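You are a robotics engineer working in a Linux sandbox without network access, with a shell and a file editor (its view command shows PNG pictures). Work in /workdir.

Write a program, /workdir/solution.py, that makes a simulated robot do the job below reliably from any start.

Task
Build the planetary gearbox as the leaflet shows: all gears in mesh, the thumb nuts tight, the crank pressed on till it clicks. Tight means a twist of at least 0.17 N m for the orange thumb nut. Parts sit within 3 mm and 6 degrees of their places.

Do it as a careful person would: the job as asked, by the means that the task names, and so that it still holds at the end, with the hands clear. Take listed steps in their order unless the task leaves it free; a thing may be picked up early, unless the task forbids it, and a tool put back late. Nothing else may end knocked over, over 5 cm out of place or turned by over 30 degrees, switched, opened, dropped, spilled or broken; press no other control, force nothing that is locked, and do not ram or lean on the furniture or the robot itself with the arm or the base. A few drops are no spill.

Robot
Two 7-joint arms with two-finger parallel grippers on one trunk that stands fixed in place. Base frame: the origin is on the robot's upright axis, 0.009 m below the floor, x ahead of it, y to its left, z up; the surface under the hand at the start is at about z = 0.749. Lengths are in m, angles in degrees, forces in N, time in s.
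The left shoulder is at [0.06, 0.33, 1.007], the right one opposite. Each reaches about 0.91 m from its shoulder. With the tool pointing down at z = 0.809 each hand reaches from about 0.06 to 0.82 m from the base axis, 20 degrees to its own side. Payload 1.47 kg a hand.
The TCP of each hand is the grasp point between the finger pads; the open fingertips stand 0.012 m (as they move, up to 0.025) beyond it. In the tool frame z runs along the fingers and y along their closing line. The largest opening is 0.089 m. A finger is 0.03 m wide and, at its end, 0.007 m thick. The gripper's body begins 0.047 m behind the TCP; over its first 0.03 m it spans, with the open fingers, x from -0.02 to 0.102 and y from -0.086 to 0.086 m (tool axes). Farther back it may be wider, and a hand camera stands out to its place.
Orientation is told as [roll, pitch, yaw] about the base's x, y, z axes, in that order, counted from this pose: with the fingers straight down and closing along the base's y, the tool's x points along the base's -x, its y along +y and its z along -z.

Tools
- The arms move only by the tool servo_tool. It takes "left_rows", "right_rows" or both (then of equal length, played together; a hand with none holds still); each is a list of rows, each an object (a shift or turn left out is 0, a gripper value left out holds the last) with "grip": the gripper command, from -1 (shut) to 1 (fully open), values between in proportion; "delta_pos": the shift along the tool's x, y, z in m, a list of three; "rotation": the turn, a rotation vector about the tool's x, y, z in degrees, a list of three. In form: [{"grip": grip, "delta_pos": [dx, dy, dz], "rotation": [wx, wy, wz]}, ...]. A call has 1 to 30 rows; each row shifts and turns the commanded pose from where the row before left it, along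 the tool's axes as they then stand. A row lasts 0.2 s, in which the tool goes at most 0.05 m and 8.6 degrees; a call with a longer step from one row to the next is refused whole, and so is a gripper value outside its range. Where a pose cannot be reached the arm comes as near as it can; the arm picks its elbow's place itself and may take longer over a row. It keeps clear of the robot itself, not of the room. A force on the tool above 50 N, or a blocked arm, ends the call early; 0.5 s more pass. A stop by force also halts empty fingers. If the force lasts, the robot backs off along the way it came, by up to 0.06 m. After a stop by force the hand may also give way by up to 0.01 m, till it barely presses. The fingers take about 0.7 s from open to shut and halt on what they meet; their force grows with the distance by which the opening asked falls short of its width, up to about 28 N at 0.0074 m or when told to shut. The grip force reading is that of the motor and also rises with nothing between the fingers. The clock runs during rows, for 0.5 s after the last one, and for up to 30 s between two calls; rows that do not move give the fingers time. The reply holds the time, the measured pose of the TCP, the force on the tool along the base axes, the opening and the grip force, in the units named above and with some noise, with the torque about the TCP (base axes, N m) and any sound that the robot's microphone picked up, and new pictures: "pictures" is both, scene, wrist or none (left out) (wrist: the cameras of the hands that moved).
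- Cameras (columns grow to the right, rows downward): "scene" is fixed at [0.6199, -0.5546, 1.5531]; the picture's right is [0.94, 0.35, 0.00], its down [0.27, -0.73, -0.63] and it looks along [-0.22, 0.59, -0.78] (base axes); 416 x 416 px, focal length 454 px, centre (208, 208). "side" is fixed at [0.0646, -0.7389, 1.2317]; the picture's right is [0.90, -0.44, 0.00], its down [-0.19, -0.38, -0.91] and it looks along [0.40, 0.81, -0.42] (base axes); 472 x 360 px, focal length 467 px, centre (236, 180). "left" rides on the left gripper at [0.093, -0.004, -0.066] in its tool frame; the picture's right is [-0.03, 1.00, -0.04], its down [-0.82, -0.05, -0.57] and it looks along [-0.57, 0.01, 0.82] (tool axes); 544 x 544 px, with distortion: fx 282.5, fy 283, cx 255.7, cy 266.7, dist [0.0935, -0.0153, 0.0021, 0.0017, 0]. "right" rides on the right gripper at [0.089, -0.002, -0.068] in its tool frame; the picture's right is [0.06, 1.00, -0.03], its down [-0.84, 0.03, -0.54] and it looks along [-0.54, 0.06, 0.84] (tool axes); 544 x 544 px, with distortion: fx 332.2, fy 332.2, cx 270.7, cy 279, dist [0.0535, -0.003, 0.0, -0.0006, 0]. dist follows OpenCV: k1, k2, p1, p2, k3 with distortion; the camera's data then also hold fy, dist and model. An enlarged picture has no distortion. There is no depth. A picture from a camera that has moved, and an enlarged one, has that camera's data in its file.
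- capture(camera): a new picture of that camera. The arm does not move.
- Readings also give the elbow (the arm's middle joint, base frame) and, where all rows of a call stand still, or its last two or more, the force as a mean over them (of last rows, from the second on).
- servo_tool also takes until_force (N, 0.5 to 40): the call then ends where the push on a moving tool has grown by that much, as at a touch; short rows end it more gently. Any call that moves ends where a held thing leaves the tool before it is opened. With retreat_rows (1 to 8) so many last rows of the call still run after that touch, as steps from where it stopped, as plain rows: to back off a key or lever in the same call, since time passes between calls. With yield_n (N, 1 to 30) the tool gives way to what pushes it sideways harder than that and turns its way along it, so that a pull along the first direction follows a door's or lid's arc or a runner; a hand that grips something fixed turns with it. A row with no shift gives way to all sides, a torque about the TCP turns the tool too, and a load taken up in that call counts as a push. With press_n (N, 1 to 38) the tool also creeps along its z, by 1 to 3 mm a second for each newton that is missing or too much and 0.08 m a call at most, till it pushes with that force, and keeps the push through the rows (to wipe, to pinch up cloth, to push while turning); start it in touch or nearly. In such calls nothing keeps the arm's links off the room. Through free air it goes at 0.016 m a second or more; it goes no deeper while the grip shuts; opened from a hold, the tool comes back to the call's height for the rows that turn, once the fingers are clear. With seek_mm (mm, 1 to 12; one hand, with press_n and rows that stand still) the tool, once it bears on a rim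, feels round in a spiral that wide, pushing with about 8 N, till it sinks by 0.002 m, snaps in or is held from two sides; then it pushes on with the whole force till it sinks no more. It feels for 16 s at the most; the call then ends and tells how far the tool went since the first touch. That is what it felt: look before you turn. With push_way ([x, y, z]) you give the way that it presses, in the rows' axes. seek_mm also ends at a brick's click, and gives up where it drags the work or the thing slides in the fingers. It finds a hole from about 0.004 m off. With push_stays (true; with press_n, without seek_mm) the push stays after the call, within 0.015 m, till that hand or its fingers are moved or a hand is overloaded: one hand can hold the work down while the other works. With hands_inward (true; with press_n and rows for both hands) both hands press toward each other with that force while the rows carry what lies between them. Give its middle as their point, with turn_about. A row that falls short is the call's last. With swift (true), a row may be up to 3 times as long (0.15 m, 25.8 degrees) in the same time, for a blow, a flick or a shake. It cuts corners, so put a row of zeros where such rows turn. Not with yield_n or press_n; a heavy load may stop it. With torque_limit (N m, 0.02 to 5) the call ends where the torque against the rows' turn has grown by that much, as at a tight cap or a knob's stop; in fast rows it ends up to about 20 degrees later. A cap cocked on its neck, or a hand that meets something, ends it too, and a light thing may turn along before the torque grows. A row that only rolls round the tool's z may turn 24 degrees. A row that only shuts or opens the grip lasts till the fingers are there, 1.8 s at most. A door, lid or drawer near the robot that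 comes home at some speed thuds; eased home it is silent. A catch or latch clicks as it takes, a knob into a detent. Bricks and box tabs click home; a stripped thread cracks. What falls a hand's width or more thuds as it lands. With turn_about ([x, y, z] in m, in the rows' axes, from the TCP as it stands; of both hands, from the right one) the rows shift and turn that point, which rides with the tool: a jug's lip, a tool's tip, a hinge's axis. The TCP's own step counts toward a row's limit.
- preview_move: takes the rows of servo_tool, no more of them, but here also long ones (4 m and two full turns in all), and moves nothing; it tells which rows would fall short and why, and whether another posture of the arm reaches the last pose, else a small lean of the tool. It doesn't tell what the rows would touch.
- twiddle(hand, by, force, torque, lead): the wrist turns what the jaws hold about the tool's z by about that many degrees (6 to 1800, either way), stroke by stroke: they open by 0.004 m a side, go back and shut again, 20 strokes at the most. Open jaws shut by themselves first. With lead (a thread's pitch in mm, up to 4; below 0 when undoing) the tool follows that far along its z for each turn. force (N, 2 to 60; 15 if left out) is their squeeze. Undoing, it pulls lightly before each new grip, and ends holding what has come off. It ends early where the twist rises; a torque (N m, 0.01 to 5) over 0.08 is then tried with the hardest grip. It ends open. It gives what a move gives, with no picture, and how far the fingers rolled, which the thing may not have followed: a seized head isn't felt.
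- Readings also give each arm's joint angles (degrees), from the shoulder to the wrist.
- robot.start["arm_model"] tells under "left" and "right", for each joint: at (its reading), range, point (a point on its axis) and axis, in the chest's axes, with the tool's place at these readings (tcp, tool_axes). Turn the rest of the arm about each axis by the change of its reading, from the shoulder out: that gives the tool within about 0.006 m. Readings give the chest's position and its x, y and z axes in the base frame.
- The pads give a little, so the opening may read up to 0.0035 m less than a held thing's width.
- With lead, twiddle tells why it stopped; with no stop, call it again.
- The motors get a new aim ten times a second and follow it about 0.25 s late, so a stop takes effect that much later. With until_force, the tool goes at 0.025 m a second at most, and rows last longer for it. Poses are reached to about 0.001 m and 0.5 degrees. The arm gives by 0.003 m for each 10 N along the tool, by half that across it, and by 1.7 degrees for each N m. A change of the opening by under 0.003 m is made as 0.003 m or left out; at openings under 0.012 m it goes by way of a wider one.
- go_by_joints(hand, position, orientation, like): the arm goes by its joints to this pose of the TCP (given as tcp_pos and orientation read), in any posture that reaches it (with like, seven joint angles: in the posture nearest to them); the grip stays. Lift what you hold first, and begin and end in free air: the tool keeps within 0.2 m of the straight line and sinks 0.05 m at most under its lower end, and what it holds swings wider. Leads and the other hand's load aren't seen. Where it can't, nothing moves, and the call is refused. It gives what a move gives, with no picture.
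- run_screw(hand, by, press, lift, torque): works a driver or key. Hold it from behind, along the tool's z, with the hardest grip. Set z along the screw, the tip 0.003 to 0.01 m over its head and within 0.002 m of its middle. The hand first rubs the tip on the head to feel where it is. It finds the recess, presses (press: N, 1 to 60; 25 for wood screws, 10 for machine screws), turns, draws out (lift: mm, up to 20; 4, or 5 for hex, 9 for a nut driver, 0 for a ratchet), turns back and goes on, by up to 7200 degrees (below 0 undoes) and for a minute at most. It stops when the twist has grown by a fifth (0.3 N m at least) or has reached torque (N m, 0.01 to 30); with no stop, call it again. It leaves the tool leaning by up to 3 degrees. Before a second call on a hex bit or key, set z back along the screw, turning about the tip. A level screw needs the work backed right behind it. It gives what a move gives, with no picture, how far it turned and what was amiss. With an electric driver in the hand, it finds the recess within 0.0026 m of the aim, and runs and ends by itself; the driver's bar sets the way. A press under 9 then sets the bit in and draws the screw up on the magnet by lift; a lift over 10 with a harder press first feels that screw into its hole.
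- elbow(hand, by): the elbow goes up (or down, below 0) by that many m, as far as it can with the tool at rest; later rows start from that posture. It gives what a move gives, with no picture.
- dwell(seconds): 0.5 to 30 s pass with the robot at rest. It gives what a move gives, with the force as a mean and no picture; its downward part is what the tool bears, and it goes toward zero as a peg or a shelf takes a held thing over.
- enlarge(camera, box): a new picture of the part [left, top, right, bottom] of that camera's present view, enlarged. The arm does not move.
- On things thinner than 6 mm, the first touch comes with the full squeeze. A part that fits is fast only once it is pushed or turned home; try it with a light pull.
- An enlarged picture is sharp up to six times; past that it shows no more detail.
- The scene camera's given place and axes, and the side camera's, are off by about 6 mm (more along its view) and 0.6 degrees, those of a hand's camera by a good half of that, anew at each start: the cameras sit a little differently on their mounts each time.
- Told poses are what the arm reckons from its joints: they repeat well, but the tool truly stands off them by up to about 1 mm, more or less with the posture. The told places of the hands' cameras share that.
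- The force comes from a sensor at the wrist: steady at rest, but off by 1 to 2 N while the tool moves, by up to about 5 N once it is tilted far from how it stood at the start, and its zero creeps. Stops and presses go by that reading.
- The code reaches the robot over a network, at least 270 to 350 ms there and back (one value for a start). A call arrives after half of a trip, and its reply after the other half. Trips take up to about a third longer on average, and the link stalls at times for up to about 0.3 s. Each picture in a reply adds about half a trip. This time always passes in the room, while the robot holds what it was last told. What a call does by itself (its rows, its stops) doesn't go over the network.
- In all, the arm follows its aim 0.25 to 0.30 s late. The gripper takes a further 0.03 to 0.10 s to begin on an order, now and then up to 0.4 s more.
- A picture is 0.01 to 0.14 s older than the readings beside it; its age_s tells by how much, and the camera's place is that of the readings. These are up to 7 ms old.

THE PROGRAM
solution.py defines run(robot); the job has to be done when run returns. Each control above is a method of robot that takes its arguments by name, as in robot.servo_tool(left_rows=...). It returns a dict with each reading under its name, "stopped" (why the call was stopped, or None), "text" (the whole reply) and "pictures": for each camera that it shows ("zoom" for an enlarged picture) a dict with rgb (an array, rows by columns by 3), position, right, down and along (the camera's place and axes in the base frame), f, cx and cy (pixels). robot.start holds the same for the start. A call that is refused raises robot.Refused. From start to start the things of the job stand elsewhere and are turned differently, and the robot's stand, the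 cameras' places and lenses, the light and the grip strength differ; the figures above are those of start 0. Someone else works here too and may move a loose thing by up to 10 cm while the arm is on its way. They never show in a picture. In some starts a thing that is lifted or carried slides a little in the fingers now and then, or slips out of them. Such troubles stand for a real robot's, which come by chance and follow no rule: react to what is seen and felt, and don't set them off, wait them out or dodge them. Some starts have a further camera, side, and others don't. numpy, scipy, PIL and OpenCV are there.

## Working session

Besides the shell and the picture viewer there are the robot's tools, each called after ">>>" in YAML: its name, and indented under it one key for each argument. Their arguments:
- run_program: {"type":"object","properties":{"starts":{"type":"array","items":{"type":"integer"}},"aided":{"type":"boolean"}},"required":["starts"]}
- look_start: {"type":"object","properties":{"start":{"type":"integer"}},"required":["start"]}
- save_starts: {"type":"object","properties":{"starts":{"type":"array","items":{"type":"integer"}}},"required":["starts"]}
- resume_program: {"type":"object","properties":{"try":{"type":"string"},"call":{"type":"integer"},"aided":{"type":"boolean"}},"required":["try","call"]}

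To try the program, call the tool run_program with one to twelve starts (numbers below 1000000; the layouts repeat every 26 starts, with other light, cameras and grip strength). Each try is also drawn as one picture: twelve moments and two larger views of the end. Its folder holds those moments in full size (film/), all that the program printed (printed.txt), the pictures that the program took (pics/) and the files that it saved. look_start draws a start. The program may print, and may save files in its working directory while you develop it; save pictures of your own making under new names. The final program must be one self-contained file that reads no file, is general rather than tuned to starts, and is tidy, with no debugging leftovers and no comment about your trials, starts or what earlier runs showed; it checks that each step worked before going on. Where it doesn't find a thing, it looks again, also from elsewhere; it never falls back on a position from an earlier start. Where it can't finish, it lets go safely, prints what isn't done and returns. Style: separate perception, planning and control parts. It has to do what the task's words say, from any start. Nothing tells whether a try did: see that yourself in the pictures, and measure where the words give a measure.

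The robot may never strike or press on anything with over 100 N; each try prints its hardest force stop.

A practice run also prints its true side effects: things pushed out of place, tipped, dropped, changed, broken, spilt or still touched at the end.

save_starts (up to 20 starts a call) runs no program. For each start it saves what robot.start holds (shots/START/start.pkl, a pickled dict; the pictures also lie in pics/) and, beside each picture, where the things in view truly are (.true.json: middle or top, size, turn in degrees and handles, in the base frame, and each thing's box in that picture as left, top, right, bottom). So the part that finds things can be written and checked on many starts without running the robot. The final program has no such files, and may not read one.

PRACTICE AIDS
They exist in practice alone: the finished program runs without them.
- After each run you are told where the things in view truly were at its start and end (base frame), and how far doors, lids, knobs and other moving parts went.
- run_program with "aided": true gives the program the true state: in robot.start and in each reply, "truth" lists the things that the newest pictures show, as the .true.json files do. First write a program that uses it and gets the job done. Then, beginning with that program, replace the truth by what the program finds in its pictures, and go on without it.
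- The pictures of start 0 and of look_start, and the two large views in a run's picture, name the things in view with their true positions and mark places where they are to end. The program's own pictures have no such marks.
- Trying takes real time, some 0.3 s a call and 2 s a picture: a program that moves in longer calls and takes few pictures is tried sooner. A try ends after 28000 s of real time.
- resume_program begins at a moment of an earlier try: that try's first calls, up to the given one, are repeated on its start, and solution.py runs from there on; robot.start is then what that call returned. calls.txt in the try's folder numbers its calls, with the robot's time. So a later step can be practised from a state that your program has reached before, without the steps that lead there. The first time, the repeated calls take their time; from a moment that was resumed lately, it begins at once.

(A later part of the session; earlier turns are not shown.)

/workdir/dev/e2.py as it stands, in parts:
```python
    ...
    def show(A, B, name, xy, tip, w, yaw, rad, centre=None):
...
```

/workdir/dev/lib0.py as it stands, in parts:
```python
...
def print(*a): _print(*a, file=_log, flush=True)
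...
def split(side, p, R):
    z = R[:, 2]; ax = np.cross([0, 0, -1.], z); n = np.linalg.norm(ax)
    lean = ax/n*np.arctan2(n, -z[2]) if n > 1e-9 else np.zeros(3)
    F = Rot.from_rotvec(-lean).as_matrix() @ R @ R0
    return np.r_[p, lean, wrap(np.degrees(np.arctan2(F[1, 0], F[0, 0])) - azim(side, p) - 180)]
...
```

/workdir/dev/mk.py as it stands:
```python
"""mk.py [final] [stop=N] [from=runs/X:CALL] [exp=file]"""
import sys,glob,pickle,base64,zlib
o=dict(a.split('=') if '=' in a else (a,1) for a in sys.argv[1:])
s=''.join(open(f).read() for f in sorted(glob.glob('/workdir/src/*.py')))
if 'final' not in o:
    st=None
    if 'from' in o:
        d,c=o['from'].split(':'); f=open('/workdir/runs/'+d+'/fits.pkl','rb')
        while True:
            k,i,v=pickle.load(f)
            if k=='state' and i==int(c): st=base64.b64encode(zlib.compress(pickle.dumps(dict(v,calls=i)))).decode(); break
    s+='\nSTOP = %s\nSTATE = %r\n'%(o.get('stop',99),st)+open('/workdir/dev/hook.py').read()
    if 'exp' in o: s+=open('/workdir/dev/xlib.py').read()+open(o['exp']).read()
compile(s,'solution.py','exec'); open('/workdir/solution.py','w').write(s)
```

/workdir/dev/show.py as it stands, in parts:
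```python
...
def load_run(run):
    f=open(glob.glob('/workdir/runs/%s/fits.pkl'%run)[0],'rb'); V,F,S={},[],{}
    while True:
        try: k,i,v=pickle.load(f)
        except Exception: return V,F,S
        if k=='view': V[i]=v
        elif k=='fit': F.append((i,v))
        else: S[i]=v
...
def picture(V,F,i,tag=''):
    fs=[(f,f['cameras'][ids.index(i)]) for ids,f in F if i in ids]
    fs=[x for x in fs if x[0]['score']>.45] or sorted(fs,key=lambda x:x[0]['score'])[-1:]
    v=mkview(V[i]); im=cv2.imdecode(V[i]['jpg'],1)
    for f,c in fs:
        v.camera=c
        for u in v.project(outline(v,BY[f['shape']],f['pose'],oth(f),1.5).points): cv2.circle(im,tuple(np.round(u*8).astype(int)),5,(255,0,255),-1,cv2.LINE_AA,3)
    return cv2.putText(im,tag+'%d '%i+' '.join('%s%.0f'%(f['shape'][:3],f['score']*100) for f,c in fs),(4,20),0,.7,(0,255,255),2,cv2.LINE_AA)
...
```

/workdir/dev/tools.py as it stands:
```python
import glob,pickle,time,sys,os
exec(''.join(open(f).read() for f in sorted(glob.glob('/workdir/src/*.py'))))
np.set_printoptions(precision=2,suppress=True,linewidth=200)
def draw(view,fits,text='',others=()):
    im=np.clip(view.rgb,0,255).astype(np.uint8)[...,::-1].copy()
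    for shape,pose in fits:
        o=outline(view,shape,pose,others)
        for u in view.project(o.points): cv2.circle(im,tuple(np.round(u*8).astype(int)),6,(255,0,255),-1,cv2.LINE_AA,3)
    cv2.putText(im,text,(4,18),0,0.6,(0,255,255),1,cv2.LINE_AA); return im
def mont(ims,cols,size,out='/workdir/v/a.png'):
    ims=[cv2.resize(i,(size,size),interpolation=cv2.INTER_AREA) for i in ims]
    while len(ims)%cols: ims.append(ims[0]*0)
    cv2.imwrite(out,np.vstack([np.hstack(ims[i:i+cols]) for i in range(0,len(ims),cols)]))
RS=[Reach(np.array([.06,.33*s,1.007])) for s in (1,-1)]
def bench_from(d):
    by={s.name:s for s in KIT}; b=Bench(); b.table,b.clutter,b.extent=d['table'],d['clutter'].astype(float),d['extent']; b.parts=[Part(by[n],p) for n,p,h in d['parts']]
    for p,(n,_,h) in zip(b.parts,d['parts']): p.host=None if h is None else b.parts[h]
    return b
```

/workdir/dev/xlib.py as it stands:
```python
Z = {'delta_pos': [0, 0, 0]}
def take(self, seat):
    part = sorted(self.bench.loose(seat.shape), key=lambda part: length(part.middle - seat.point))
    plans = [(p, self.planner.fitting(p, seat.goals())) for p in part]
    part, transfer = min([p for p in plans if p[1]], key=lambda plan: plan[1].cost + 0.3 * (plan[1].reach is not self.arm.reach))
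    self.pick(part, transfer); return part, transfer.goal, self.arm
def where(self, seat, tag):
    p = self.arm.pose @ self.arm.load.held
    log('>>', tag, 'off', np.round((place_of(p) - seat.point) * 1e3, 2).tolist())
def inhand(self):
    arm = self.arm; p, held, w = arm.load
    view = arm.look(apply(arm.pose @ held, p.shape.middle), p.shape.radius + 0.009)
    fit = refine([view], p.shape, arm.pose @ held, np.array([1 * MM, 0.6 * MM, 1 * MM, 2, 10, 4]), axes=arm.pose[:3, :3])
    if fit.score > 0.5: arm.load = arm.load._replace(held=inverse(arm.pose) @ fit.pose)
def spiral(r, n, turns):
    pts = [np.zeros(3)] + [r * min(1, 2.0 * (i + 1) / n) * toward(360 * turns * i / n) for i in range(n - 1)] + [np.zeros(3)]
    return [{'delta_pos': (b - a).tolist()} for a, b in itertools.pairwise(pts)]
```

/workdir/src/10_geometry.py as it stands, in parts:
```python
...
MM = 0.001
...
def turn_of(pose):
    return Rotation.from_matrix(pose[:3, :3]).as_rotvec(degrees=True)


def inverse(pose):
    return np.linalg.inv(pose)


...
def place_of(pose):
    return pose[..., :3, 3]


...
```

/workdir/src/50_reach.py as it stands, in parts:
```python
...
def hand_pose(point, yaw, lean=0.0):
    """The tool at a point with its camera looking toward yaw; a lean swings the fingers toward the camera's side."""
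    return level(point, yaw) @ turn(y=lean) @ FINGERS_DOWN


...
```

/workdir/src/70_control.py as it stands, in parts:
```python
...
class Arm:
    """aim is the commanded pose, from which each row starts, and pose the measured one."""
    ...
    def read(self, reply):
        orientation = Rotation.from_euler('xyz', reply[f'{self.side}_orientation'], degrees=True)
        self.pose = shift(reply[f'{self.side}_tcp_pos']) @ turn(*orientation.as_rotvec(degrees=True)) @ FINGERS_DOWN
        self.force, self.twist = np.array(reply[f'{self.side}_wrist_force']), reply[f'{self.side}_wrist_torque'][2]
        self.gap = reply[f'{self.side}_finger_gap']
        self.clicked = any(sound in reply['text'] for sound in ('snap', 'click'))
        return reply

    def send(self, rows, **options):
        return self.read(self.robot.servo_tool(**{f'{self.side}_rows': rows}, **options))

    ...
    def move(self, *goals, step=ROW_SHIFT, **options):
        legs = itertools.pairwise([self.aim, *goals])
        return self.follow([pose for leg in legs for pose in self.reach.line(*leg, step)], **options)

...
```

```bash
cd /workdir && cat runs/028_start1/log.txt | sed -E 's/ +/ /g'
```

```text
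far [ 0.1 -0.6 -0.9] [ 0.1 -0.2 0.1] F [ 0.3 -0.2 -0.1] z1099.1 
above [ 0. -0.9 -0.1] [ 0. 0.1 -0. ] F [0.1 0. 0. ] z859.9 
down [ 0. -0.6 -0.1] [0. 0.2 0. ] F [0.1 0.1 0. ] z799.9 
still [ 0.1 -0.7 0. ] [0. 0.2 0. ] F [0.1 0.1 0. ] z800.0 
slow [ 0.6 -0.2 -1.5] [0. 0.1 0. ] F [0.1 0.1 0. ] z783.5 
up [ 0.6 -0.1 -1.3] [ 0. 0.1 -0. ] F [ 0.2 0.1 -0.2] z793.7 
slow [ 0.2 0.1 -2.2] [0. 0.2 0. ] F [0.2 0.1 0.1] z777.8 
up [ 0.7 -0.1 -1.6] [ 0. 0.1 -0. ] F [ 0.3 0. -0.1] z788.4 
side [ 0.2 0.4 -1.4] [ 0.3 -0. -0.1] F [0.2 0.2 0.1] z848.6 
down [ 0.3 -0.2 -1.4] [ 0.3 -0.1 -0.1] F [ 0.2 0. -0.1] z798.6 
above [ 0.9 -0.4 -1.6] [-0. 0.2 0.1] F [ 0.2 0.1 -0.3] z858.4 
down [ 0. -0.4 -1.2] [-0. 0.1 0.1] F [0.2 0. 0.1] z798.8 
up [-0.2 -0.7 -1.1] [0. 0. 0.1] F [0.4 0. 0. ] z898.9 
far [ 0.5 -0.1 -2.3] [ 0.1 -0.2 0.2] F [ 0.2 0.2 -0.2] z1097.7 
above [ 0.2 -1.5 -1.7] [ 0. 0.2 -0.3] F [ 0. 0.2 -0.3] z858.3 
down [ 0.7 -0.1 -1.5] [ 0. 0.1 -0.2] F [0.1 0.1 0. ] z798.5 
still [ 0.7 -0.2 -1.5] [ 0. 0.1 -0.2] F [0.1 0.1 0.1] z798.5 
slow [ 0.4 0.3 -2.5] [ 0. 0.1 -0.2] F [0.1 0. 0. ] z782.5 
up [ 0. 0.5 -2.5] [ 0. 0.1 -0.2] F [ 0.2 -0.1 -0.1] z792.5 
slow [ 0.3 0. -3.4] [ 0. 0.2 -0.2] F [ 0.3 0.1 -0.1] z776.6 
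touch [0.4 0.2 0. ] [ 0. 0.1 -0.2] F [0.3 0. 0.3] z765.3 stopped in row 12 (right hand): the forc
touch [0.5 0.2 0. ] [ 0. 0.1 -0.2] F [0.4 0. 0.3] z765.3 stopped in row 3 (right hand): the force
up [-0.1 0.2 0.2] [ 0. 0.1 -0.2] F [ 0.2 -0.1 -0.1] z780.2 
touch [0.4 0.3 0. ] [ 0. 0.1 -0.2] F [ 0.3 -0.2 0.3] z765.5 stopped in row 14 (right hand): the forc
up [ 0.4 0.2 -0.3] [ 0. 0.1 -0.2] F [ 0.3 0. -0.1] z789.7 
side [-0.2 -0.1 -0.2] [ 0. 0.2 -0.2] F [0.2 0.1 0.1] z849.8 
down [0.1 0. 0. ] [ 0. 0.2 -0.2] F [ 0.1 -0.2 0.1] z800.0 
above [ 0.5 -0.5 -0.4] [ 0. 0.2 -0.2] F [ 0.2 0.1 -0.3] z859.6 
down [ 0.2 -0.4 -0.3] [ 0. 0.1 -0.2] F [0.2 0. 0. ] z799.7 
up [-0.4 -0.2 -0.5] [ 0. 0.1 -0.2] F [ 0.2 0. -0.3] z899.5 
far [-0.8 -0.8 -1. ] [ 0.2 -0.1 0. ] F [ 0. 0.2 -0.3] z1099.0 
above [-0.1 0. -0.5] [0.1 0.3 0.1] F [ 0.2 -0.1 -0.1] z859.5 
down [ 0.2 -0.8 -0.5] [0.1 0.2 0.1] F [ 0.2 -0.1 0.2] z799.5 
still [ 0.2 -0.8 -0.4] [0.1 0.2 0.1] F [ 0.2 -0.1 0.2] z799.6 
slow [ 0.4 -0.4 -0.4] [0.1 0.2 0.1] F [ 0.3 -0.2 0.3] z784.6 
up [ 0.1 -0.4 -1.2] [0.1 0.2 0.1] F [0.1 0. 0.1] z793.8 
slow [ 0.4 -0.2 -1.6] [0.1 0.2 0.1] F [0.4 0. 0. ] z778.4 
touch [ 0.5 -0.2 0. ] [0.1 0.2 0.1] F [ 0. -0.1 0.5] z765.7 stopped in row 13 (right hand): the forc
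touch [ 0.7 -0.1 0. ] [0.1 0.2 0.1] F [ 0.2 -0.1 0.5] z765.7 stopped in row 3 (right hand): the force
up [-0.4 0.4 -0.5] [0.2 0.2 0.1] F [0.3 0. 0.1] z779.5 
touch [0.5 0.3 0. ] [0.1 0.2 0.1] F [0.2 0. 0.3] z765.5 stopped in row 14 (right hand): the forc
press [0.6 0.3 3.9] [0.1 0.2 0.1] F [-3.6 -1.2 8.4] z765.4 
press [0.6 0.3 7.9] [-0. 0.2 0.1] F [-7.9 -2.5 17.2] z765.4 
press [ 0.6 0.3 11.9] [-0. 0.2 0.1] F [-11.9 -3.7 25.8] z765.4 
press [ 0.6 0.4 15.9] [-0. 0.2 0.1] F [-15.9 -5.1 34.1] z765.4 
up [ 0.1 0. -0.3] [0.1 0.2 0.1] F [ 0.2 0.1 -0.2] z789.7 
side [-0.1 0. 0.6] [-0.1 0. -0.1] F [0.5 0. 0. ] z850.6 
down [-0.2 -0.1 0. ] [-0.1 0. -0.1] F [ 0.3 -0.1 0. ] z800.0 
above [ 0.8 -0.1 0.5] [ 0.1 0.2 -0. ] F [ 0.6 0. -0.1] z860.5 
down [-0.2 -0.2 0.2] [0.1 0.1 0.1] F [ 0.4 -0.1 0. ] z800.2 
up [ 0.2 -0.7 0. ] [0.1 0.1 0.1] F [ 0.3 -0.1 -0.4] z900.0 
far [-0.9 -0.9 0.1] [ 0.1 0. -0.3] F [ 0.2 0.3 -0.2] z1100.1 
above [-0.1 0.4 -0.4] [0. 0. 0.2] F [0.2 0. 0.1] z859.6 
down [0.1 0.1 0.4] [ 0. -0.1 0.2] F [0.2 0. 0.1] z800.4 
```

```bash
cd /workdir && cat > dev/x4.py <<'E'
def run(robot):
    out=open('log.txt','w')
    arm=Arm(robot,'right'); arm.move(hand_pose([0.5,-0.2,0.95],180))
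    def t(tag,row,n=30,k=2,**o):
        p=arm.pose
        for i in range(k): arm.send([row]*n,**o)
        d=inverse(p)@arm.pose
        builtins.print(tag,row,o,'want',np.round(np.array(row.get('delta_pos',[0,0,0]))*n*k*1e3,2),np.array(row.get('rotation',[0,0,0]))*n*k,'got',np.round(place_of(d)*1e3,1),np.round(turn_of(d),1),file=out,flush=True)
    for o in ({},{'until_force':2.2}):
        for v in (0.04,-0.06,0.14,-0.16,1.154,-1.154): t('',{'delta_pos':[v*MM,0,v*MM]},**o)
        for v in (0.04,-0.06,0.14): t('',{'rotation':[0,v,v]},**o)
E
python3 dev/mk.py exp=dev/x4.py
```

```text
(no output)
```

>>> run_program:
  starts: [1]
  aided: true

```text
start 1: the program ran to its end; ended at 258 s after 37 calls; force stops 0; side effects: none; picture: runs/029_start1/film.png
truly, at the start (base frame, m): gearbox base middle [0.605, -0.124, 0.779], turned -91.0 degrees; red bearing middle [0.432, -0.039, 0.745], turned -72.0 degrees; red bearing middle [0.468, -0.128, 0.745], turned -9.0 degrees; red bearing middle [0.793, -0.15, 0.745], turned 159.0 degrees; red bearing middle [0.497, -0.268, 0.745], turned -10.0 degrees; red bearing middle [0.433, -0.093, 0.745], turned 83.0 degrees; planet carrier middle [0.717, 0.058, 0.751], turned -149.0 degrees; ring gear middle [0.456, 0.123, 0.753], turned 154.0 degrees; planet gear middle [0.72, 0.186, 0.754], turned -49.0 degrees; planet gear middle [0.797, -0.233, 0.754], turned 70.0 degrees; planet gear middle [0.585, 0.059, 0.754], turned -94.0 degrees; sun gear middle [0.653, -0.441, 0.769], turned 177.0 degrees; three-armed bridge middle [0.615, -0.295, 0.746], turned -95.0 degrees; white spacer middle [0.621, 0.147, 0.75], turned 10.0 degrees; white spacer middle [0.462, -0.485, 0.75], turned 162.0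 degrees; white spacer middle [0.478, -0.356, 0.75], turned 179.0 degrees
truly, at the end (base frame, m): gearbox base middle [0.605, -0.124, 0.779], turned -91.0 degrees; red bearing middle [0.432, -0.039, 0.745], turned -72.0 degrees; red bearing middle [0.468, -0.128, 0.745], turned -9.0 degrees; red bearing middle [0.793, -0.15, 0.745], turned 159.0 degrees; red bearing middle [0.497, -0.268, 0.745], turned -10.0 degrees; red bearing middle [0.433, -0.093, 0.745], turned 83.0 degrees; planet carrier middle [0.717, 0.058, 0.751], turned -149.0 degrees; ring gear middle [0.456, 0.123, 0.753], turned 154.0 degrees; planet gear middle [0.72, 0.186, 0.754], turned -49.0 degrees; planet gear middle [0.797, -0.233, 0.754], turned 70.0 degrees; planet gear middle [0.585, 0.059, 0.754], turned -94.0 degrees; sun gear middle [0.653, -0.441, 0.769], turned 177.0 degrees; three-armed bridge middle [0.615, -0.295, 0.746], turned -95.0 degrees; white spacer middle [0.621, 0.147, 0.75], turned 10.0 degrees; white spacer middle [0.462, -0.485, 0.75], turned 162.0 degrees; white spacer middle [0.478, -0.356, 0.75], turned 179.0 degrees
```

```bash
cd /workdir && cat runs/029_start1/log.txt | sed -E 's/ +/ /g; s/\{.(delta|rot)[^}]*\}//'
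```

```text
  {} want [2.4 0. 2.4] [0 0 0] got [-0.1 0.5 -0. ] [0. 0.1 0.2]
  {} want [-3.6 0. -3.6] [0 0 0] got [-6.1 0.8 -6.3] [0. 0. 0.]
  {} want [8.4 0. 8.4] [0 0 0] got [ 6.4 -0.6 6.2] [0. 0. 0.]
  {} want [-9.6 0. -9.6] [0 0 0] got [-12.1 0.6 -12. ] [0. 0. 0.]
  {} want [69.2 0. 69.2] [0 0 0] got [71.9 0.3 72. ] [0. 0. 0.]
  {} want [-69.2 0. -69.2] [0 0 0] got [-71.5 -0.9 -71.7] [0. 0. 0.]
  {} want [0. 0. 0.] [0. 2.4 2.4] got [-0.5 -0.2 -0.1] [-0.1 2.5 2.5]
  {} want [0. 0. 0.] [ 0. -3.6 -3.6] got [ 0.8 0.1 -0.1] [-0.2 -3.6 -3.5]
  {} want [0. 0. 0.] [0. 8.4 8.4] got [-0.5 -0. 0.3] [0.2 8.2 8. ]
  {'until_force': 2.2} want [2.4 0. 2.4] [0 0 0] got [0. 0. 0.] [-0. -0. -0.]
  {'until_force': 2.2} want [-3.6 0. -3.6] [0 0 0] got [-6.2 0.2 -5.8] [ 0. 0.1 -0. ]
  {'until_force': 2.2} want [8.4 0. 8.4] [0 0 0] got [ 6.1 -0.1 5. ] [ 0. -0.1 0. ]
  {'until_force': 2.2} want [-9.6 0. -9.6] [0 0 0] got [-11.3 -0.1 -11.8] [ 0. 0.1 -0. ]
  {'until_force': 2.2} want [69.2 0. 69.2] [0 0 0] got [71.1 0.4 72.3] [ 0. -0.1 0. ]
  {'until_force': 2.2} want [-69.2 0. -69.2] [0 0 0] got [-72.3 -0.5 -72.2] [ 0. 0.1 -0. ]
  {'until_force': 2.2} want [0. 0. 0.] [0. 2.4 2.4] got [0.2 0.2 0.2] [-0.1 2.5 2.5]
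  {'until_force': 2.2} want [0. 0. 0.] [ 0. -3.6 -3.6] got [0.4 0.1 0.3] [-0.2 -3.6 -3.5]
  {'until_force': 2.2} want [0. 0. 0.] [0. 8.4 8.4] got [-0.6 -0.5 0.2] [0.1 8.3 8. ]
```

```bash
cd /workdir && for s in 2 3 4; do n=$(grep -m1 PRESS_HOME runs/027_start$s/log.txt | cut -d/ -f1); echo "== $s"; W=130 dev/L 027_$s $n $((n+32)) | grep -v "FIND\|PLACE\|FETCH\|PICK\|CHECK" | head -36; done
```

```text
== 2
116 l 1 [571.2 63. 64.9] [0. 0. 115.5] F [0.3 0.1 0.1] g28.9
116 PRESS_HOME bearing(570.9 63.0 38.1 y10.6 t0.2) seat:bearing[570.8 63.3 14.3] (570.9 63.0 64.9 y-64.3 t0.0)
117 l 2 [570.2 63.2 74.4] [0. 0. 115.5] F [0.2 0.1 0.] g28.9
118 l 1 [570.2 63.2 74.2] [0. 0. 116.] F [0.2 -0.1 0.] g14.8
119 l 20 uf2.2 [570.4 62.9 70.3] [0. 0. 116.] F [0.4 0. 0.6] g14.8 @5: TOUCH
120 l 1 [570.4 62.9 70.2] [-0.1 0.2 115.9] F [-0.1 0.4 5.8] g14.8
121 l 1 [570.4 62.9 70.] [-0.3 0.4 116.] F [-1. 0.8 11.2] g14.8
122 l 1 [570.1 63.1 69.4] [-0.5 0.5 115.9] F [-1.8 1.3 16.8] g15.2
123 l 1 [570.1 63. 66.2] [-0.6 0.6 115.9] F [-1.1 2.2 16.3] g10.5
124 l 1 [571.4 63.7 65.5] [-0.7 0.5 116.] F [-1.5 2.6 21.2] g14.8
125 l 1 [570.2 63.1 62.6] [-0.7 1. 116.] F [-1.1 1.8 21.] g9.0
126 l 1 [571.1 63.7 61.9] [-0.6 1.1 116.] F [-3.8 3.8 28.] g11.7
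127 l 1 [571. 63.8 61.8] [-0.8 1.3 116.] F [-2.9 3.7 32.3] g11.7
128 l 1 [571. 63.9 61.6] [-1. 1.5 116.] F [-1.9 4. 37.3] g12.1
129 l 1 [571.1 64. 61.3] [-1.2 1.7 116.] F [-1.3 3.7 39.7] g12.9
130 l 1 [571.1 64.1 61.3] [-1.2 1.8 116.] F [-2.1 4.2 41.4] g12.9
131 l 6 [568.9 64. 64.7] [-0.1 0.2 115.8] F [0.3 0.1 0.2] g14.8 @5: the held thing left the tool
132 l 2 [571.2 63.3 73.3] [-0.1 0.2 115.8] F [0.2 0.3 0.] g14.8
132 INSPECT bearing(571.1 64.1 29.1 y10.6 t0.0)
134 l 3 [548.5 116.1 130.9] [0.1 0. 115.8] F [-0.3 0.2 -0.1] g14.8
135 fit [133, 135] bearing (571.4 62.4 30.3 y-0.7 t1.9) d [0.4 -0.5 1.2] dy-0.0 s0.81
135 SETBACK the bearing is not home
136 l 1 [549. 115.9 131.] [0.1 -0.1 115.8] F [0.3 0. 0.] g28.9
137 l 2 [571.3 62.6 86.5] [0.1 -0.3 115.8] F [0. 0. 0.1] g28.9
137 PRESS_HOME bearing(571.4 62.4 30.3 y10.6 t1.9) seat:bearing[570.8 63.3 14.3] (571.4 62.4 57.0 y-64.3 t0.0)
138 l 3 [571.1 62.6 66.3] [0.1 -0.2 115.7] F [0.2 0. 0.2] g28.9
139 l 1 [571.1 62.7 66.4] [0.1 -0.1 115.8] F [0.3 0. 0.2] g14.8
140 l 15 uf2.2 [571.3 62.1 62.5] [0.1 -0.2 115.7] F [-0.1 0.1 0.6] g14.8 @5: TOUCH
141 l 1 [571.6 62.3 62.3] [-0.2 0.1 115.8] F [-0.1 0.5 5.3] g14.8
142 l 1 [572.1 62.8 61.4] [-0.4 0.3 115.8] F [0.6 0.2 9.9] g15.2
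143 l 1 [572. 62.8 61.3] [-0.5 0.4 115.8] F [0. 1.7 15.3] g15.2
144 l 1 [572. 62.9 61.2] [-0.6 0.6 115.8] F [-0.7 2.3 20.8] g15.2
145 l 1 [571.4 62.5 58.9] [-1. 0.9 115.9] F [-1.3 2. 22.9] g15.2
146 l 1 [571. 62.1 54.6] [-0.9 0.7 115.6] F [-1.8 1.8 23.4] g14.4
147 l 1 [571.1 62.3 51.8] [-0.7 1. 115.8] F [-1.3 2.3 24.] g10.5
148 l 1 [571. 62. 48.] [-0.8 0.9 115.8] F [0. 0.9 23.2] g10.5
== 3
112 l 1 [475.2 -27.7 64.1] [0. 0.3 46.1] F [0.1 -0.2 0.2] g28.5
112 PRESS_HOME bearing(475.7 -28.1 38.4 y-11.4 t0.1) seat:bearing[475.7 -27.5 14.3] (475.7 -28.1 65.1 y-131.4 t0.0)
113 l 2 [475.7 -28.4 74.7] [0. 0.3 48.4] F [-0.4 -0.2 0.1] g28.5
114 l 1 [475.2 -28.7 74.5] [-0.1 0. 48.4] F [0. -0.4 0.1] g14.4
115 l 21 uf2.2 [476.3 -27.8 70.3] [-0.1 0. 48.5] F [0.1 -0.3 0.7] g14.4 @6: TOUCH
116 l 1 [476.2 -27.8 70.2] [-0.3 0. 48.5] F [-0.2 0.9 6.3] g14.4
117 l 1 [476. -27.8 69.6] [-0.5 0. 48.5] F [-1.1 1.4 11.7] g14.8
118 l 1 [476.3 -27.9 68.3] [-0.6 0. 48.4] F [-1.4 1. 14.8] g14.8
119 l 1 [476.5 -28. 66.9] [-0.9 0.1 48.5] F [1. -0.7 16.] g10.5
120 l 1 [477.2 -28.7 66.2] [-1.3 -0.1 48.5] F [-2. 1.9 23.6] g10.9
121 l 1 [476.7 -28.4 63.6] [-1.6 -0.1 48.5] F [-0.1 0. 23.9] g10.5
122 l 1 [476.2 -28. 63.2] [-1.4 -0.1 48.6] F [-2.6 2.6 29.9] g10.9
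123 l 1 [475.8 -27.5 62.8] [-1.6 0. 48.5] F [-4.6 3.3 36.1] g11.3
124 l 1 [474.5 -26.3 61.8] [-1.6 0. 48.5] F [-6.3 4.7 39.8] g12.5
125 l 1 [474.4 -26.3 61.6] [-1.6 0. 48.6] F [-7.7 6.3 42.7] g12.9
126 l 6 [473.8 -27. 65.3] [-0.1 0.3 48.6] F [-0.1 -0.7 0.1] g14.8 @5: the held thing left the tool
127 l 2 [475.6 -27.9 73.3] [0. 0.2 48.6] F [0. -0.1 0.1] g14.8
127 INSPECT bearing(474.4 -26.3 29.5 y-11.4 t0.0)
129 l 3 [510.6 17. 135.6] [0. 0.3 48.6] F [-0.1 -0.6 -0.1] g14.8
130 fit [128, 130] bearing (475.1 -28.1 30.8 y-3.0 t1.6) d [-0.1 -0.1 1.4] dy0.0 s0.97
130 SETBACK the bearing is not home
131 l 1 [511.1 17.3 135.5] [-0.2 -0.2 48.6] F [0. -0.5 0.3] g28.9
132 l 2 [476. -27.2 87.8] [0. -0.3 48.7] F [0.3 0.2 0.3] g28.9
132 PRESS_HOME bearing(475.1 -28.1 30.8 y-11.4 t1.6) seat:bearing[475.7 -27.5 14.3] (475.1 -28.1 57.6 y-131.4 t0.0)
133 l 3 [475.1 -28.6 66.7] [0. -0.2 48.6] F [0.1 -0.2 0.3] g28.9
134 l 1 [475.2 -28.1 66.4] [0. -0.2 48.6] F [0. -0.2 0.4] g14.8
135 l 15 uf2.2 [475.4 -28.3 62.5] [0.1 -0.2 48.6] F [-0.2 -0.1 0.8] g14.8 @5: TOUCH
136 l 1 [475.4 -28.3 62.4] [-0.2 -0.2 48.6] F [0.1 0.5 5.9] g14.8
137 l 1 [475.2 -28.1 61.9] [-0.3 -0.2 48.6] F [-1.3 1.3 11.6] g15.2
138 l 1 [475.8 -28.5 61.7] [-0.8 0. 48.6] F [-0.5 0.9 15.] g14.8
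139 l 1 [476.4 -29. 61.3] [-1.2 -0.1 48.6] F [-0.4 0.7 20.3] g15.2
140 l 1 [476.5 -29. 60.8] [-1.6 0. 48.6] F [0.3 0. 24.5] g15.2
141 l 1 [475.3 -28. 56.9] [-1.7 -0.1 48.6] F [0.7 -0.4 24.1] g15.2
142 l 1 [474.7 -27.5 52.1] [-1.5 -0.1 48.6] F [-0.4 0.7 24.3] g15.2
143 l 1 [474.9 -27.4 47.9] [-1.5 -0.1 48.6] F [-0.2 1.3 24.5] g15.2
144 l 1 [474.9 -27.6 45.6] [-1. -0.1 48.6] F [-3. 3.8 29.1] g16.0
== 4
120 l 1 [423.5 -65.2 65.2] [0.1 0.1 50.3] F [0.3 0.5 -0.3] g28.7
120 PRESS_HOME bearing(423.7 -65.2 37.8 y3.3 t0.1) seat:bearing[423.2 -64.9 14.3] (423.7 -65.2 64.5 y-131.5 t0.0)
121 l 2 [424.4 -65.4 73.9] [0. 0.1 48.6] F [0.5 0.2 -0.4] g28.7
122 l 1 [424.3 -65.5 73.7] [0.1 0.1 48.6] F [0.2 0. -0.6] g14.9
123 l 20 uf2.2 [424.3 -65.7 70.] [0.1 0.1 48.6] F [0. 0.4 -0.5] g14.9 @4: TOUCH
124 l 1 [424.2 -65.6 70.] [-0.2 0.1 48.6] F [0.1 -0.3 4.6] g14.9
125 l 1 [424.1 -65.6 69.5] [-0.4 0.1 48.6] F [-1. 0.9 10.5] g14.9
126 l 1 [423.9 -65.7 69.6] [-0.5 0. 48.5] F [-1.8 2. 16.1] g15.2
127 l 1 [424.2 -65.3 67.2] [-0.7 0.1 48.6] F [-2. 1.5 19.1] g15.2
128 l 1 [424.3 -65.7 65.5] [-1. -0.1 48.7] F [-2.2 3. 24.5] g9.9
129 l 1 [423.8 -65.5 63.4] [-1.2 -0.2 48.7] F [0. -0.2 0.6] g9.9 @1: the held thing left the tool
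130 l 1 [424.2 -66.4 63.6] [-1.3 -0.2 48.7] F [-0.8 1.3 6.2] g15.2
131 l 1 [424.7 -66.7 63.1] [-1.7 -0.2 48.6] F [-1.7 1.6 12.6] g12.5
132 l 1 [424.6 -66.6 62.8] [-1.8 -0.2 48.8] F [-0.2 1. 17.5] g12.9
133 l 1 [424.6 -66.6 62.8] [-1.9 -0.2 48.9] F [-2.6 2.8 24.4] g12.9
134 l 1 [424.4 -66.4 62.7] [-2.3 -0.2 48.8] F [-1.9 1.2 29.] g12.9
135 l 1 [424.2 -66.2 62.6] [-2.4 -0.2 48.8] F [-3. 2.1 35.6] g13.2
136 l 1 [424. -65.9 62.5] [-2.6 -0.2 48.8] F [-3.6 3. 40.6] g13.9
137 l 5 [423.9 -64.3 72.7] [0.1 0. 48.6] F [-0.2 0. -0.3] g14.5 @5: the held thing left the tool
138 l 1 [423.5 -65.8 74.8] [0. 0. 48.5] F [0.2 0.5 -0.2] g14.5
138 INSPECT bearing(424.0 -65.9 30.3 y3.3 t0.0)
140 l 3 [460. -23.3 131.3] [0. 0.1 48.5] F [-0.1 0.5 -0.3] g14.5
141 fit [139, 141] bearing (422.3 -64.0 30.9 y13.7 t4.5) d [0.4 -0.4 0.6] dy-0.0 s0.97
141 SETBACK the bearing is not home
142 l 1 [460.4 -23.3 131.5] [0. 0. 48.6] F [-0.1 0.7 -0.3] g28.4
143 l 2 [422.9 -64.1 88.2] [0. -0.2 48.6] F [0.1 0.2 -0.1] g28.4
143 PRESS_HOME bearing(422.3 -64.0 30.9 y3.3 t4.5) seat:bearing[423.2 -64.9 14.3] (422.3 -64.0 57.7 y-131.5 t0.0)
144 l 3 [422.2 -64.1 66.9] [0.1 0. 48.6] F [0.1 0.5 -0.1] g28.4
145 l 1 [422.3 -64.2 67.3] [0. 0. 48.6] F [0. 0.7 -0.3] g14.5
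146 l 16 uf2.2 [422.5 -64.3 63.7] [0. 0. 48.6] F [-0.3 0.5 0.3] g14.5 @4: TOUCH
147 l 1 [422.5 -64.3 63.4] [-0.4 0. 48.5] F [0.2 0. 5.3] g14.5
148 l 1 [423. -64.8 62.5] [-0.7 0. 48.5] F [0.1 -0.4 10.2] g14.9
149 l 1 [423. -64.8 62.5] [-0.8 0. 48.5] F [-0.7 0.4 16.1] g14.9
150 l 1 [423. -64.9 62.4] [-1. -0.1 48.5] F [-0.5 1.7 22.2] g15.2
151 l 1 [422.2 -64.2 60.4] [-1.5 0. 48.4] F [0.6 0.8 23.3] g13.2
152 l 1 [422.6 -64.7 57.7] [-1.5 0. 48.4] F [-1.4 0.8 27.1] g11.6
```

```bash
cd /workdir && grep -n "force on the tool\|above" runs/027_start0/log.txt | cut -c1-60 | head; n=$(grep -m1 "above\|force on the tool" runs/027_start0/log.txt | cut -d/ -f1); W=250 dev/L 027_0 $((n-12)) $((n+8)) | grep -v "FIND\|PLACE\|FETCH\|PICK\|CHECK"
```

```text
194:122/184      servo l 1  [431.2  37.9  46.3] [   0.5    0
197:125/188      servo l 1  [431.2  39.8  46.5] [   0.8    0
110 l 2 [431.6 39.2 74.4] [0.1 -0.1 -168.4] F [0. 0.1 -0.1] g28.8
111 l 1 [431.6 39.1 74.3] [0. -0.1 -168.4] F [0. 0. -0.1] g14.7
112 l 20 uf2.2 [431.5 38.7 70.5] [0. -0.1 -168.4] F [-0.3 0. 0.5] g14.7 @5: TOUCH
113 l 1 [431.7 38.6 70.2] [0.2 0.1 -168.3] F [-0.5 0.9 6.4] g14.7
114 l 1 [431.4 38.4 68.3] [0.4 0.2 -168.3] F [0.3 0.9 9.4] g14.7
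115 l 1 [431.5 38.6 66.8] [0.5 0.3 -168.3] F [-0.7 0.9 13.8] g14.7
116 l 1 [431.6 38.6 64.7] [0.6 0.4 -168.4] F [-1.1 0.8 15.8] g15.4
117 l 1 [431.7 38.8 59.9] [0.6 0.4 -168.4] F [-1. 0.9 16.1] g15.4
118 l 1 [431.6 38.6 56.8] [0.6 0.4 -168.3] F [0. 1.1 16.] g15.4
119 l 1 [431.7 38.7 52.9] [0.6 0.4 -168.4] F [-1.4 1.4 15.9] g15.4
120 l 1 [431.1 38.7 48.6] [0.7 0.5 -168.3] F [0.7 0.1 15.5] g14.7
121 l 1 [431.2 38.8 46.] [0.7 0.4 -168.4] F [-1.3 0.6 19.6] g15.4
122 l 1 [431.2 37.9 46.3] [0.5 0.2 -168.4] F [-0.8 -0.5 1.3] g14.4 stops so far: 1, the hardest at 50 N @1: the force on the tool passed its limit at 50 N (the readings are from after the stop)
123 l 1 [431.7 38.7 46.1] [0.7 0.3 -168.3] F [-2.1 0. 7.4] g14.4 stops so far: 1, the hardest at 50 N
124 l 1 [431.6 38.8 46.] [0.8 0.5 -168.3] F [-3.1 1.3 14.7] g14.4 stops so far: 1, the hardest at 50 N
125 l 1 [431.2 39.8 46.5] [0.8 0.6 -168.3] F [-0.8 0.7 1.2] g14.4 stops so far: 2, the hardest at 50 N @1: the force on the tool passed its limit at 50 N (the readings are from after the stop)
126 l 1 [431.3 38.9 46.3] [0.9 0.6 -168.3] F [-2.7 2.4 8.5] g14.7 stops so far: 2, the hardest at 50 N
127 l 1 [431.2 39. 46.2] [1.1 0.8 -168.3] F [-3.2 2.5 14.8] g14.7 stops so far: 2, the hardest at 50 N
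128 l 1 [431.1 39. 46.2] [1.2 1. -168.2] F [-4.1 3.8 21.9] g14.7 stops so far: 2, the hardest at 50 N
129 l 1 [431.2 40.3 46.2] [1.2 1. -168.1] F [-5.8 6.6 30.2] T-0.11 g10.2 stops so far: 2, the hardest at 50 N
130 l 4 [431.3 39.7 46.5] [0.9 0.8 -168.1] F [-1.1 0.8 2.2] g14.4 stops so far: 2, the hardest at 50 N @1: the held thing left the tool
```

```bash
cd /workdir && W=150 dev/L 027_3 166 212 | grep -v "FIND_G\|PLACE\|FETCH\|CHECK"; python3 dev/show.py 027_start3 175-210
```

```text
166 fit [164, 166] planet carrier (475.4 -28.5 16.4 y48.9 t0.5) d [0.5 -0. 0.9] dy0.1 s0.87
166 SEATED planet carrier [0.8 -0.6 1.1] t0.5
167 PICK bearing(291.7 21.2 -0.1 y-13.1 t0.0) T(L c1.1 open36 goal(499.0 -1.3 24.6 y-11.1 t0.0)) (291.7 21.2 -0.1 y-13.1 t0.0)
167 FIND_PART bearing(291.7 21.2 -0.1 y-13.1 t0.0) (291.7 21.2 26.7 y46.9 t0.0)
168 l 9 [254.3 -20.2 105.] [0.3 0.2 -133.1] F [0. -0.2 0.1] g26.9
169 fit bearing (290.6 22.3 -0.0 y-13.9 t0.0) d [-1.1 1.2 0.] dy0.0 s0.97
170 l 1 [254.8 -20.6 105.1] [0.2 0.2 -133.2] F [0.2 -0.2 -0.1] g35.9
171 l 3 [290.7 22.6 46.5] [-0.1 0.1 -133.2] F [0.3 -0.1 0.2] g35.9
172 l 5 uf4 [290.6 22.1 26.9] [-0.1 0.1 -133.2] F [0.3 -0.6 0.1] g35.9
173 l 1 [290.5 22.4 26.7] [-0.1 0.1 -133.2] F [0.2 -0.5 0.3] g21.8
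173 INSERT seat:bearing[499. -1.3 24.6] -11.1363
174 l 10 [499.5 -1.9 121.1] [-0.1 0. -131.3] F [0.5 -0.2 0.1] g20.7
174 FIND_LOAD
175 fit bearing (499.9 -0.3 93.8 y-16.2 t0.7) d [0.4 1.6 -0.6] dy0.0 s0.91
176 fit gearbox base (474.5 -28.3 0.0 y49.0 t0.0) d [-0.8 0.1 0.] dy0.4 s0.65
176 fit planet carrier (474.8 -28.6 15.4 y48.9 t0.0) d [0.3 -0.2 0.1] dy-0.4 s0.95
176 FIND_PIN seat:bearing[498.5 -1.5 24.6]
177 fit planet carrier (474.8 -28.5 15.4 y48.9 t0.0) d [-0. 0.1 0.] dy-0.0 s1.00
178 l 13 uf5 [499.3 -2.5 66.4] [0.2 -0.7 -126.4] F [0.4 -0.2 0.2] g20.7
179 l 14 uf2.2 [499.8 -2.1 61.1] [0.2 -0.6 -126.4] F [0.4 0. 0.6] g20.7 @6: TOUCH
180 l 10 uf2.2 [499.8 -2.1 61.1] [0.2 -0.6 -126.4] F [0.7 0.2 0.7] g20.7 @3: TOUCH
180 SUNK 8.8
181 l 1 [498.7 -3. 63.9] [0.2 -0.7 -126.5] F [0.2 -0.4 0.2] g0.0
181 FIND_LOAD
181 SETBACK the bearing has left the fingers
181 SEARCH
182 l 14 [545.5 -39.2 209.2] [-0.1 0. 142.7] F [0.5 -0.3 0.1] g0.0
184 l 14 [526.4 50.2 208.9] [0.2 0. -117.1] F [0.3 -0.3 0.1] g0.0
187 l 27 [454.7 -41.4 209.2] [0.2 -0.3 43.] F [0.4 -0.1 0.] g0.0
190 fit bearing (460.3 207.6 0.0 y-6.6 t0.0) d [2.3 27.6 0.] dy0.0 s0.07
190 fit bearing (471.9 188.1 12.8 y74.0 t88.8) d [13.9 4.6 1.8] dy0.0 s0.29
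190 SEARCH_ALL_OVER
191 l 26 [400.5 129.2 373.1] [-0.2 20.1 179.8] F [0.1 -0.4 0.1] g0.0
193 l 8 [620.7 130.7 373.8] [0. 34.7 -179.8] F [-0.7 0.3 0.6] g0.0
195 fit bearing (428.0 -221.2 0.2 y4.6 t0.0) d [-12. 9.8 0.2] dy0.0 s0.09
195 fit bearing (428.3 -222.6 11.1 y174.8 t87.1) d [-11.7 4.9 0.1] dy-0.0 s0.09
196 fit bearing (885.6 -65.6 0.8 y-3.2 t0.0) d [1.6 6.4 0.8] dy0.0 s0.18
196 fit bearing (874.8 -69.2 15.1 y157.3 t82.7) d [-9.2 -0.7 4.1] dy0.0 s0.63
196 PICK bearing(332.0 -246.9 -0.0 y-4.2 t0.0) T(L c1.2 open36 goal(498.5 -1.4 24.6 y48.9 t0.0)) (332.0 -246.9 -0.0 y-4.2 t0.0)
196 FIND_PART bearing(332.0 -246.9 -0.0 y-4.2 t0.0) (332.0 -246.9 26.7 y-4.2 t0.0)
197 l 15 [276.7 -244.3 105.1] [-0.1 0.2 175.6] F [0.2 -0.4 -0.2] g0.0
198 fit bearing (330.0 -246.4 0.0 y-11.3 t0.0) d [-2.1 0.5 0.1] dy0.0 s1.00
199 l 1 [276.7 -244.2 105.] [0. 0.2 175.6] F [0.3 -0.3 0.1] g35.9
200 l 3 [330.2 -246.5 45.9] [-0.1 0.2 175.6] F [0.3 -0.3 -0.1] g35.9
201 l 5 uf4 [330. -246.5 26.6] [-0.1 0.2 175.5] F [0.4 -0.3 0.3] g35.9
202 l 1 [330. -246.4 26.3] [-0.1 0.2 176.] F [0.6 -0.3 0.5] g21.5
202 INSERT seat:bearing[498.5 -1.4 24.6] 48.8595
203 l 10 [498.1 -1.2 120.9] [0. 0. -131.2] F [0.3 -0.2 0.] g21.5
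203 FIND_LOAD
204 fit bearing (498.6 -0.4 94.2 y50.6 t0.4) d [0.5 0.9 -0.4] dy-0.0 s0.97
205 fit gearbox base (474.9 -28.2 -0.0 y49.0 t0.0) d [0.4 0.1 -0.] dy0.0 s0.68
205 fit planet carrier (475.1 -28.6 15.4 y151.5 t0.0) d [-0.1 -0.1 0.] dy-17.3 s0.83
206 l 1 [506. -10.5 121.9] [-0.1 -0.5 -132.7] F [0.4 -0.2 -0.2] g21.5
206 FIND_LOAD
207 fit bearing (506.3 -9.8 95.1 y47.5 t0.1) d [0.2 -0.6 -0.1] dy0.0 s0.96
207 FIND_PIN seat:bearing[505.8 -9.7 24.6]
208 fit planet carrier (475.3 -28.6 15.4 y31.5 t0.0) d [0.3 -0.1 0.] dy-0.0 s0.81
209 l 12 uf5 [506.1 -10.6 65.3] [-0.1 -0.5 -131.2] F [0.3 0.1 1.3] g21.5
210 l 14 uf2.2 [506.2 -10.7 65.3] [-0.1 -0.5 -131.2] F [0.6 -0.4 0.7] g21.5 @3: TOUCH
210 SUNK 13.9
211 l 8 [506.8 -10.5 121.9] [-0.1 -0.5 -131.2] F [0.2 -0.3 0.4] g21.5
211 SETBACK the bearing does not go in
211 SET_DOWN
212 l 9 [332.3 -246.3 67.9] [-0.1 -0.6 175.6] F [0.4 -0.2 0.4] g0.0 @9: the held thing left the tool
212 SETBACK the arm stopped on its way
212 SEARCH
212 PARK left
```

View /workdir/v/a.png

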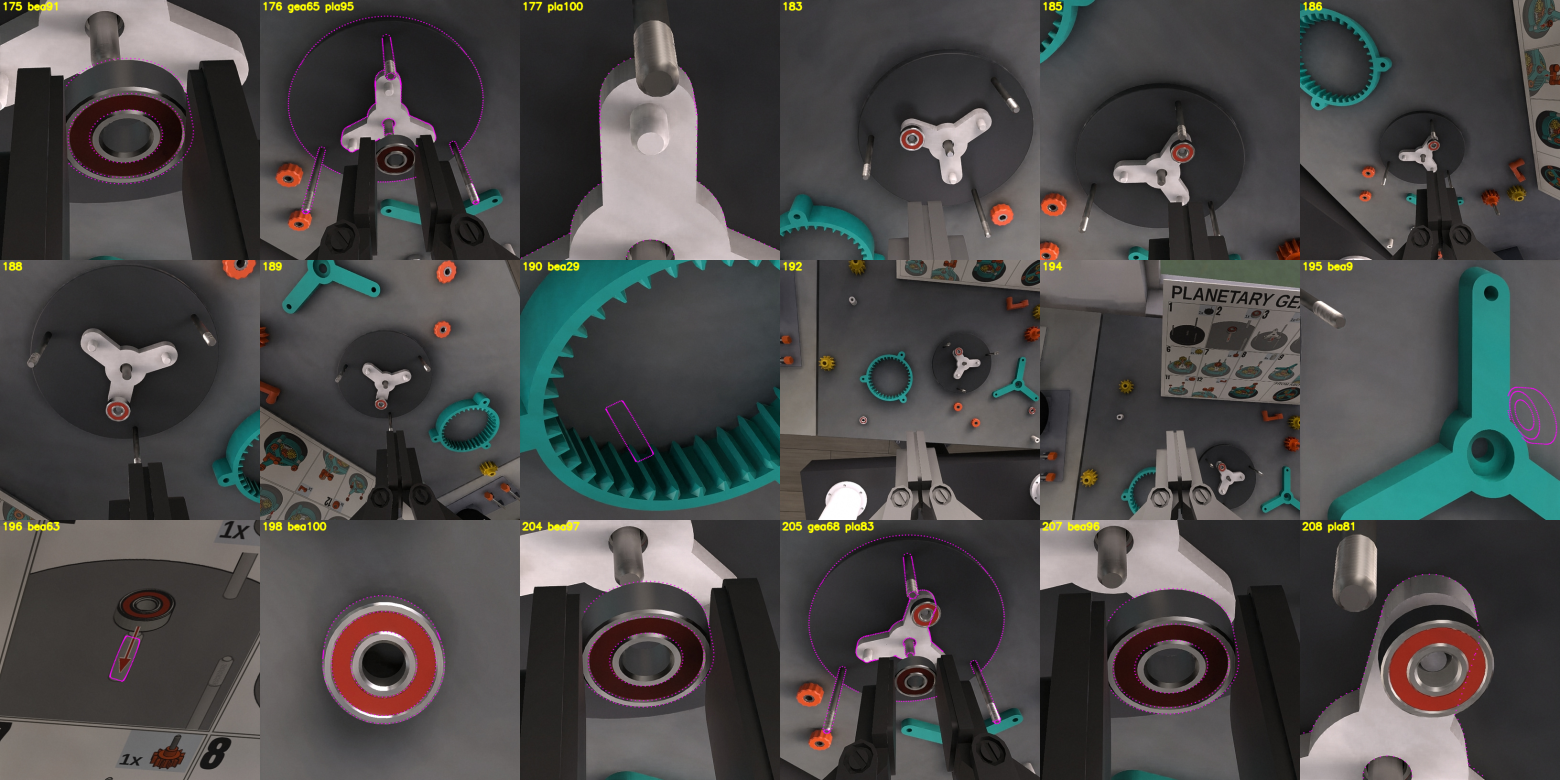

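```bash
cd /workdir && W=150 dev/L 027_5 0 90 "base|SURVEY|SEARCH"; python3 - <<'E'
exec(open('/workdir/dev/show.py').read().split("if __name__")[0])
V,F,S=load_run('027_start5')
ids=[i[0] for i,f in F if f['shape']=='gearbox base']
wide=[i for i in V if V[i]['focal']<400][:1]
mont([picture(V,F,i) for i in (wide+ids)[:6]],3,500)
print([ (x['name'],x.get('middle')) for x in V[wide[0]]['truth']][:3], V[ids[0]]['table'])
E
```

```text
0 SURVEY
2 SURVEY_FROM (400.0 130.0 1120.0 y-0.0 t20.0) [[0.5 0.1 1.2]
7 fit gearbox base (567.8 199.6 -0.9 y16.1 t0.0) d [-4.2 1.6 -0.9] dy16.1 s0.43
18 SURVEY_FROM (620.0 130.0 369.0 y-0.0 t35.0) [[0.5 0.1 1.2]
23 fit gearbox base (572.2 202.1 -1.8 y20.0 t0.0) d [-1.3 8.6 -1.8] dy20.0 s0.44
25 SURVEY_FROM (620.0 400.0 369.0 y-0.0 t35.0) [[0.5 0.1 1.2]
32 SURVEY_FROM (400.0 400.0 369.0 y-0.0 t20.0) [[0.5 0.1 1.2]
44 SURVEY_FROM (400.0 -130.0 369.0 y-0.0 t20.0) [[0.5 0.1 1.2]
50 SURVEY_FROM (620.0 -130.0 369.0 y-0.0 t35.0) [[0.5 0.1 1.2]
55 SURVEY_FROM (620.0 -400.0 369.0 y-0.0 t35.0) [[0.5 0.1 1.2]
59 SURVEY_FROM (400.0 -400.0 369.0 y-0.0 t20.0) [[0.5 0.1 1.2]
63 SEARCH_ALL_OVER
66 fit gearbox base (566.5 182.0 -2.1 y15.4 t0.0) d [6.5 -2.5 -2.1] dy15.4 s0.35
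69 fit gearbox base (575.9 178.2 1.1 y20.2 t0.0) d [-0.6 -6.3 1.1] dy20.2 s0.37
72 fit gearbox base (722.6 -295.1 0.4 y40.2 t0.0) d [21.6 13.9 0.4] dy40.2 s0.19
75 fit gearbox base (308.1 -247.7 -0.6 y0.1 t0.0) d [-1.4 17.8 -0.6] dy0.1 s0.20
79 fit gearbox base (570.6 197.0 -0.4 y19.5 t0.0) d [0.1 -4. -0.4] dy19.5 s0.38
82 fit gearbox base (571.4 201.8 -2.8 y16.6 t0.0) d [-2.1 6.8 -2.8] dy16.6 s0.44
85 fit gearbox base (572.8 204.6 -3.4 y16.0 t0.0) d [-2.2 -6.9 -3.4] dy16.0 s0.43
88 fit gearbox base (571.9 204.5 -2.8 y16.6 t0.0) d [5.9 -1. -2.8] dy16.6 s0.43
88 SETBACK the base is nowhere to be seen
[('gearbox base', None), ('red bearing', None), ('red bearing', None)] 0.751
```

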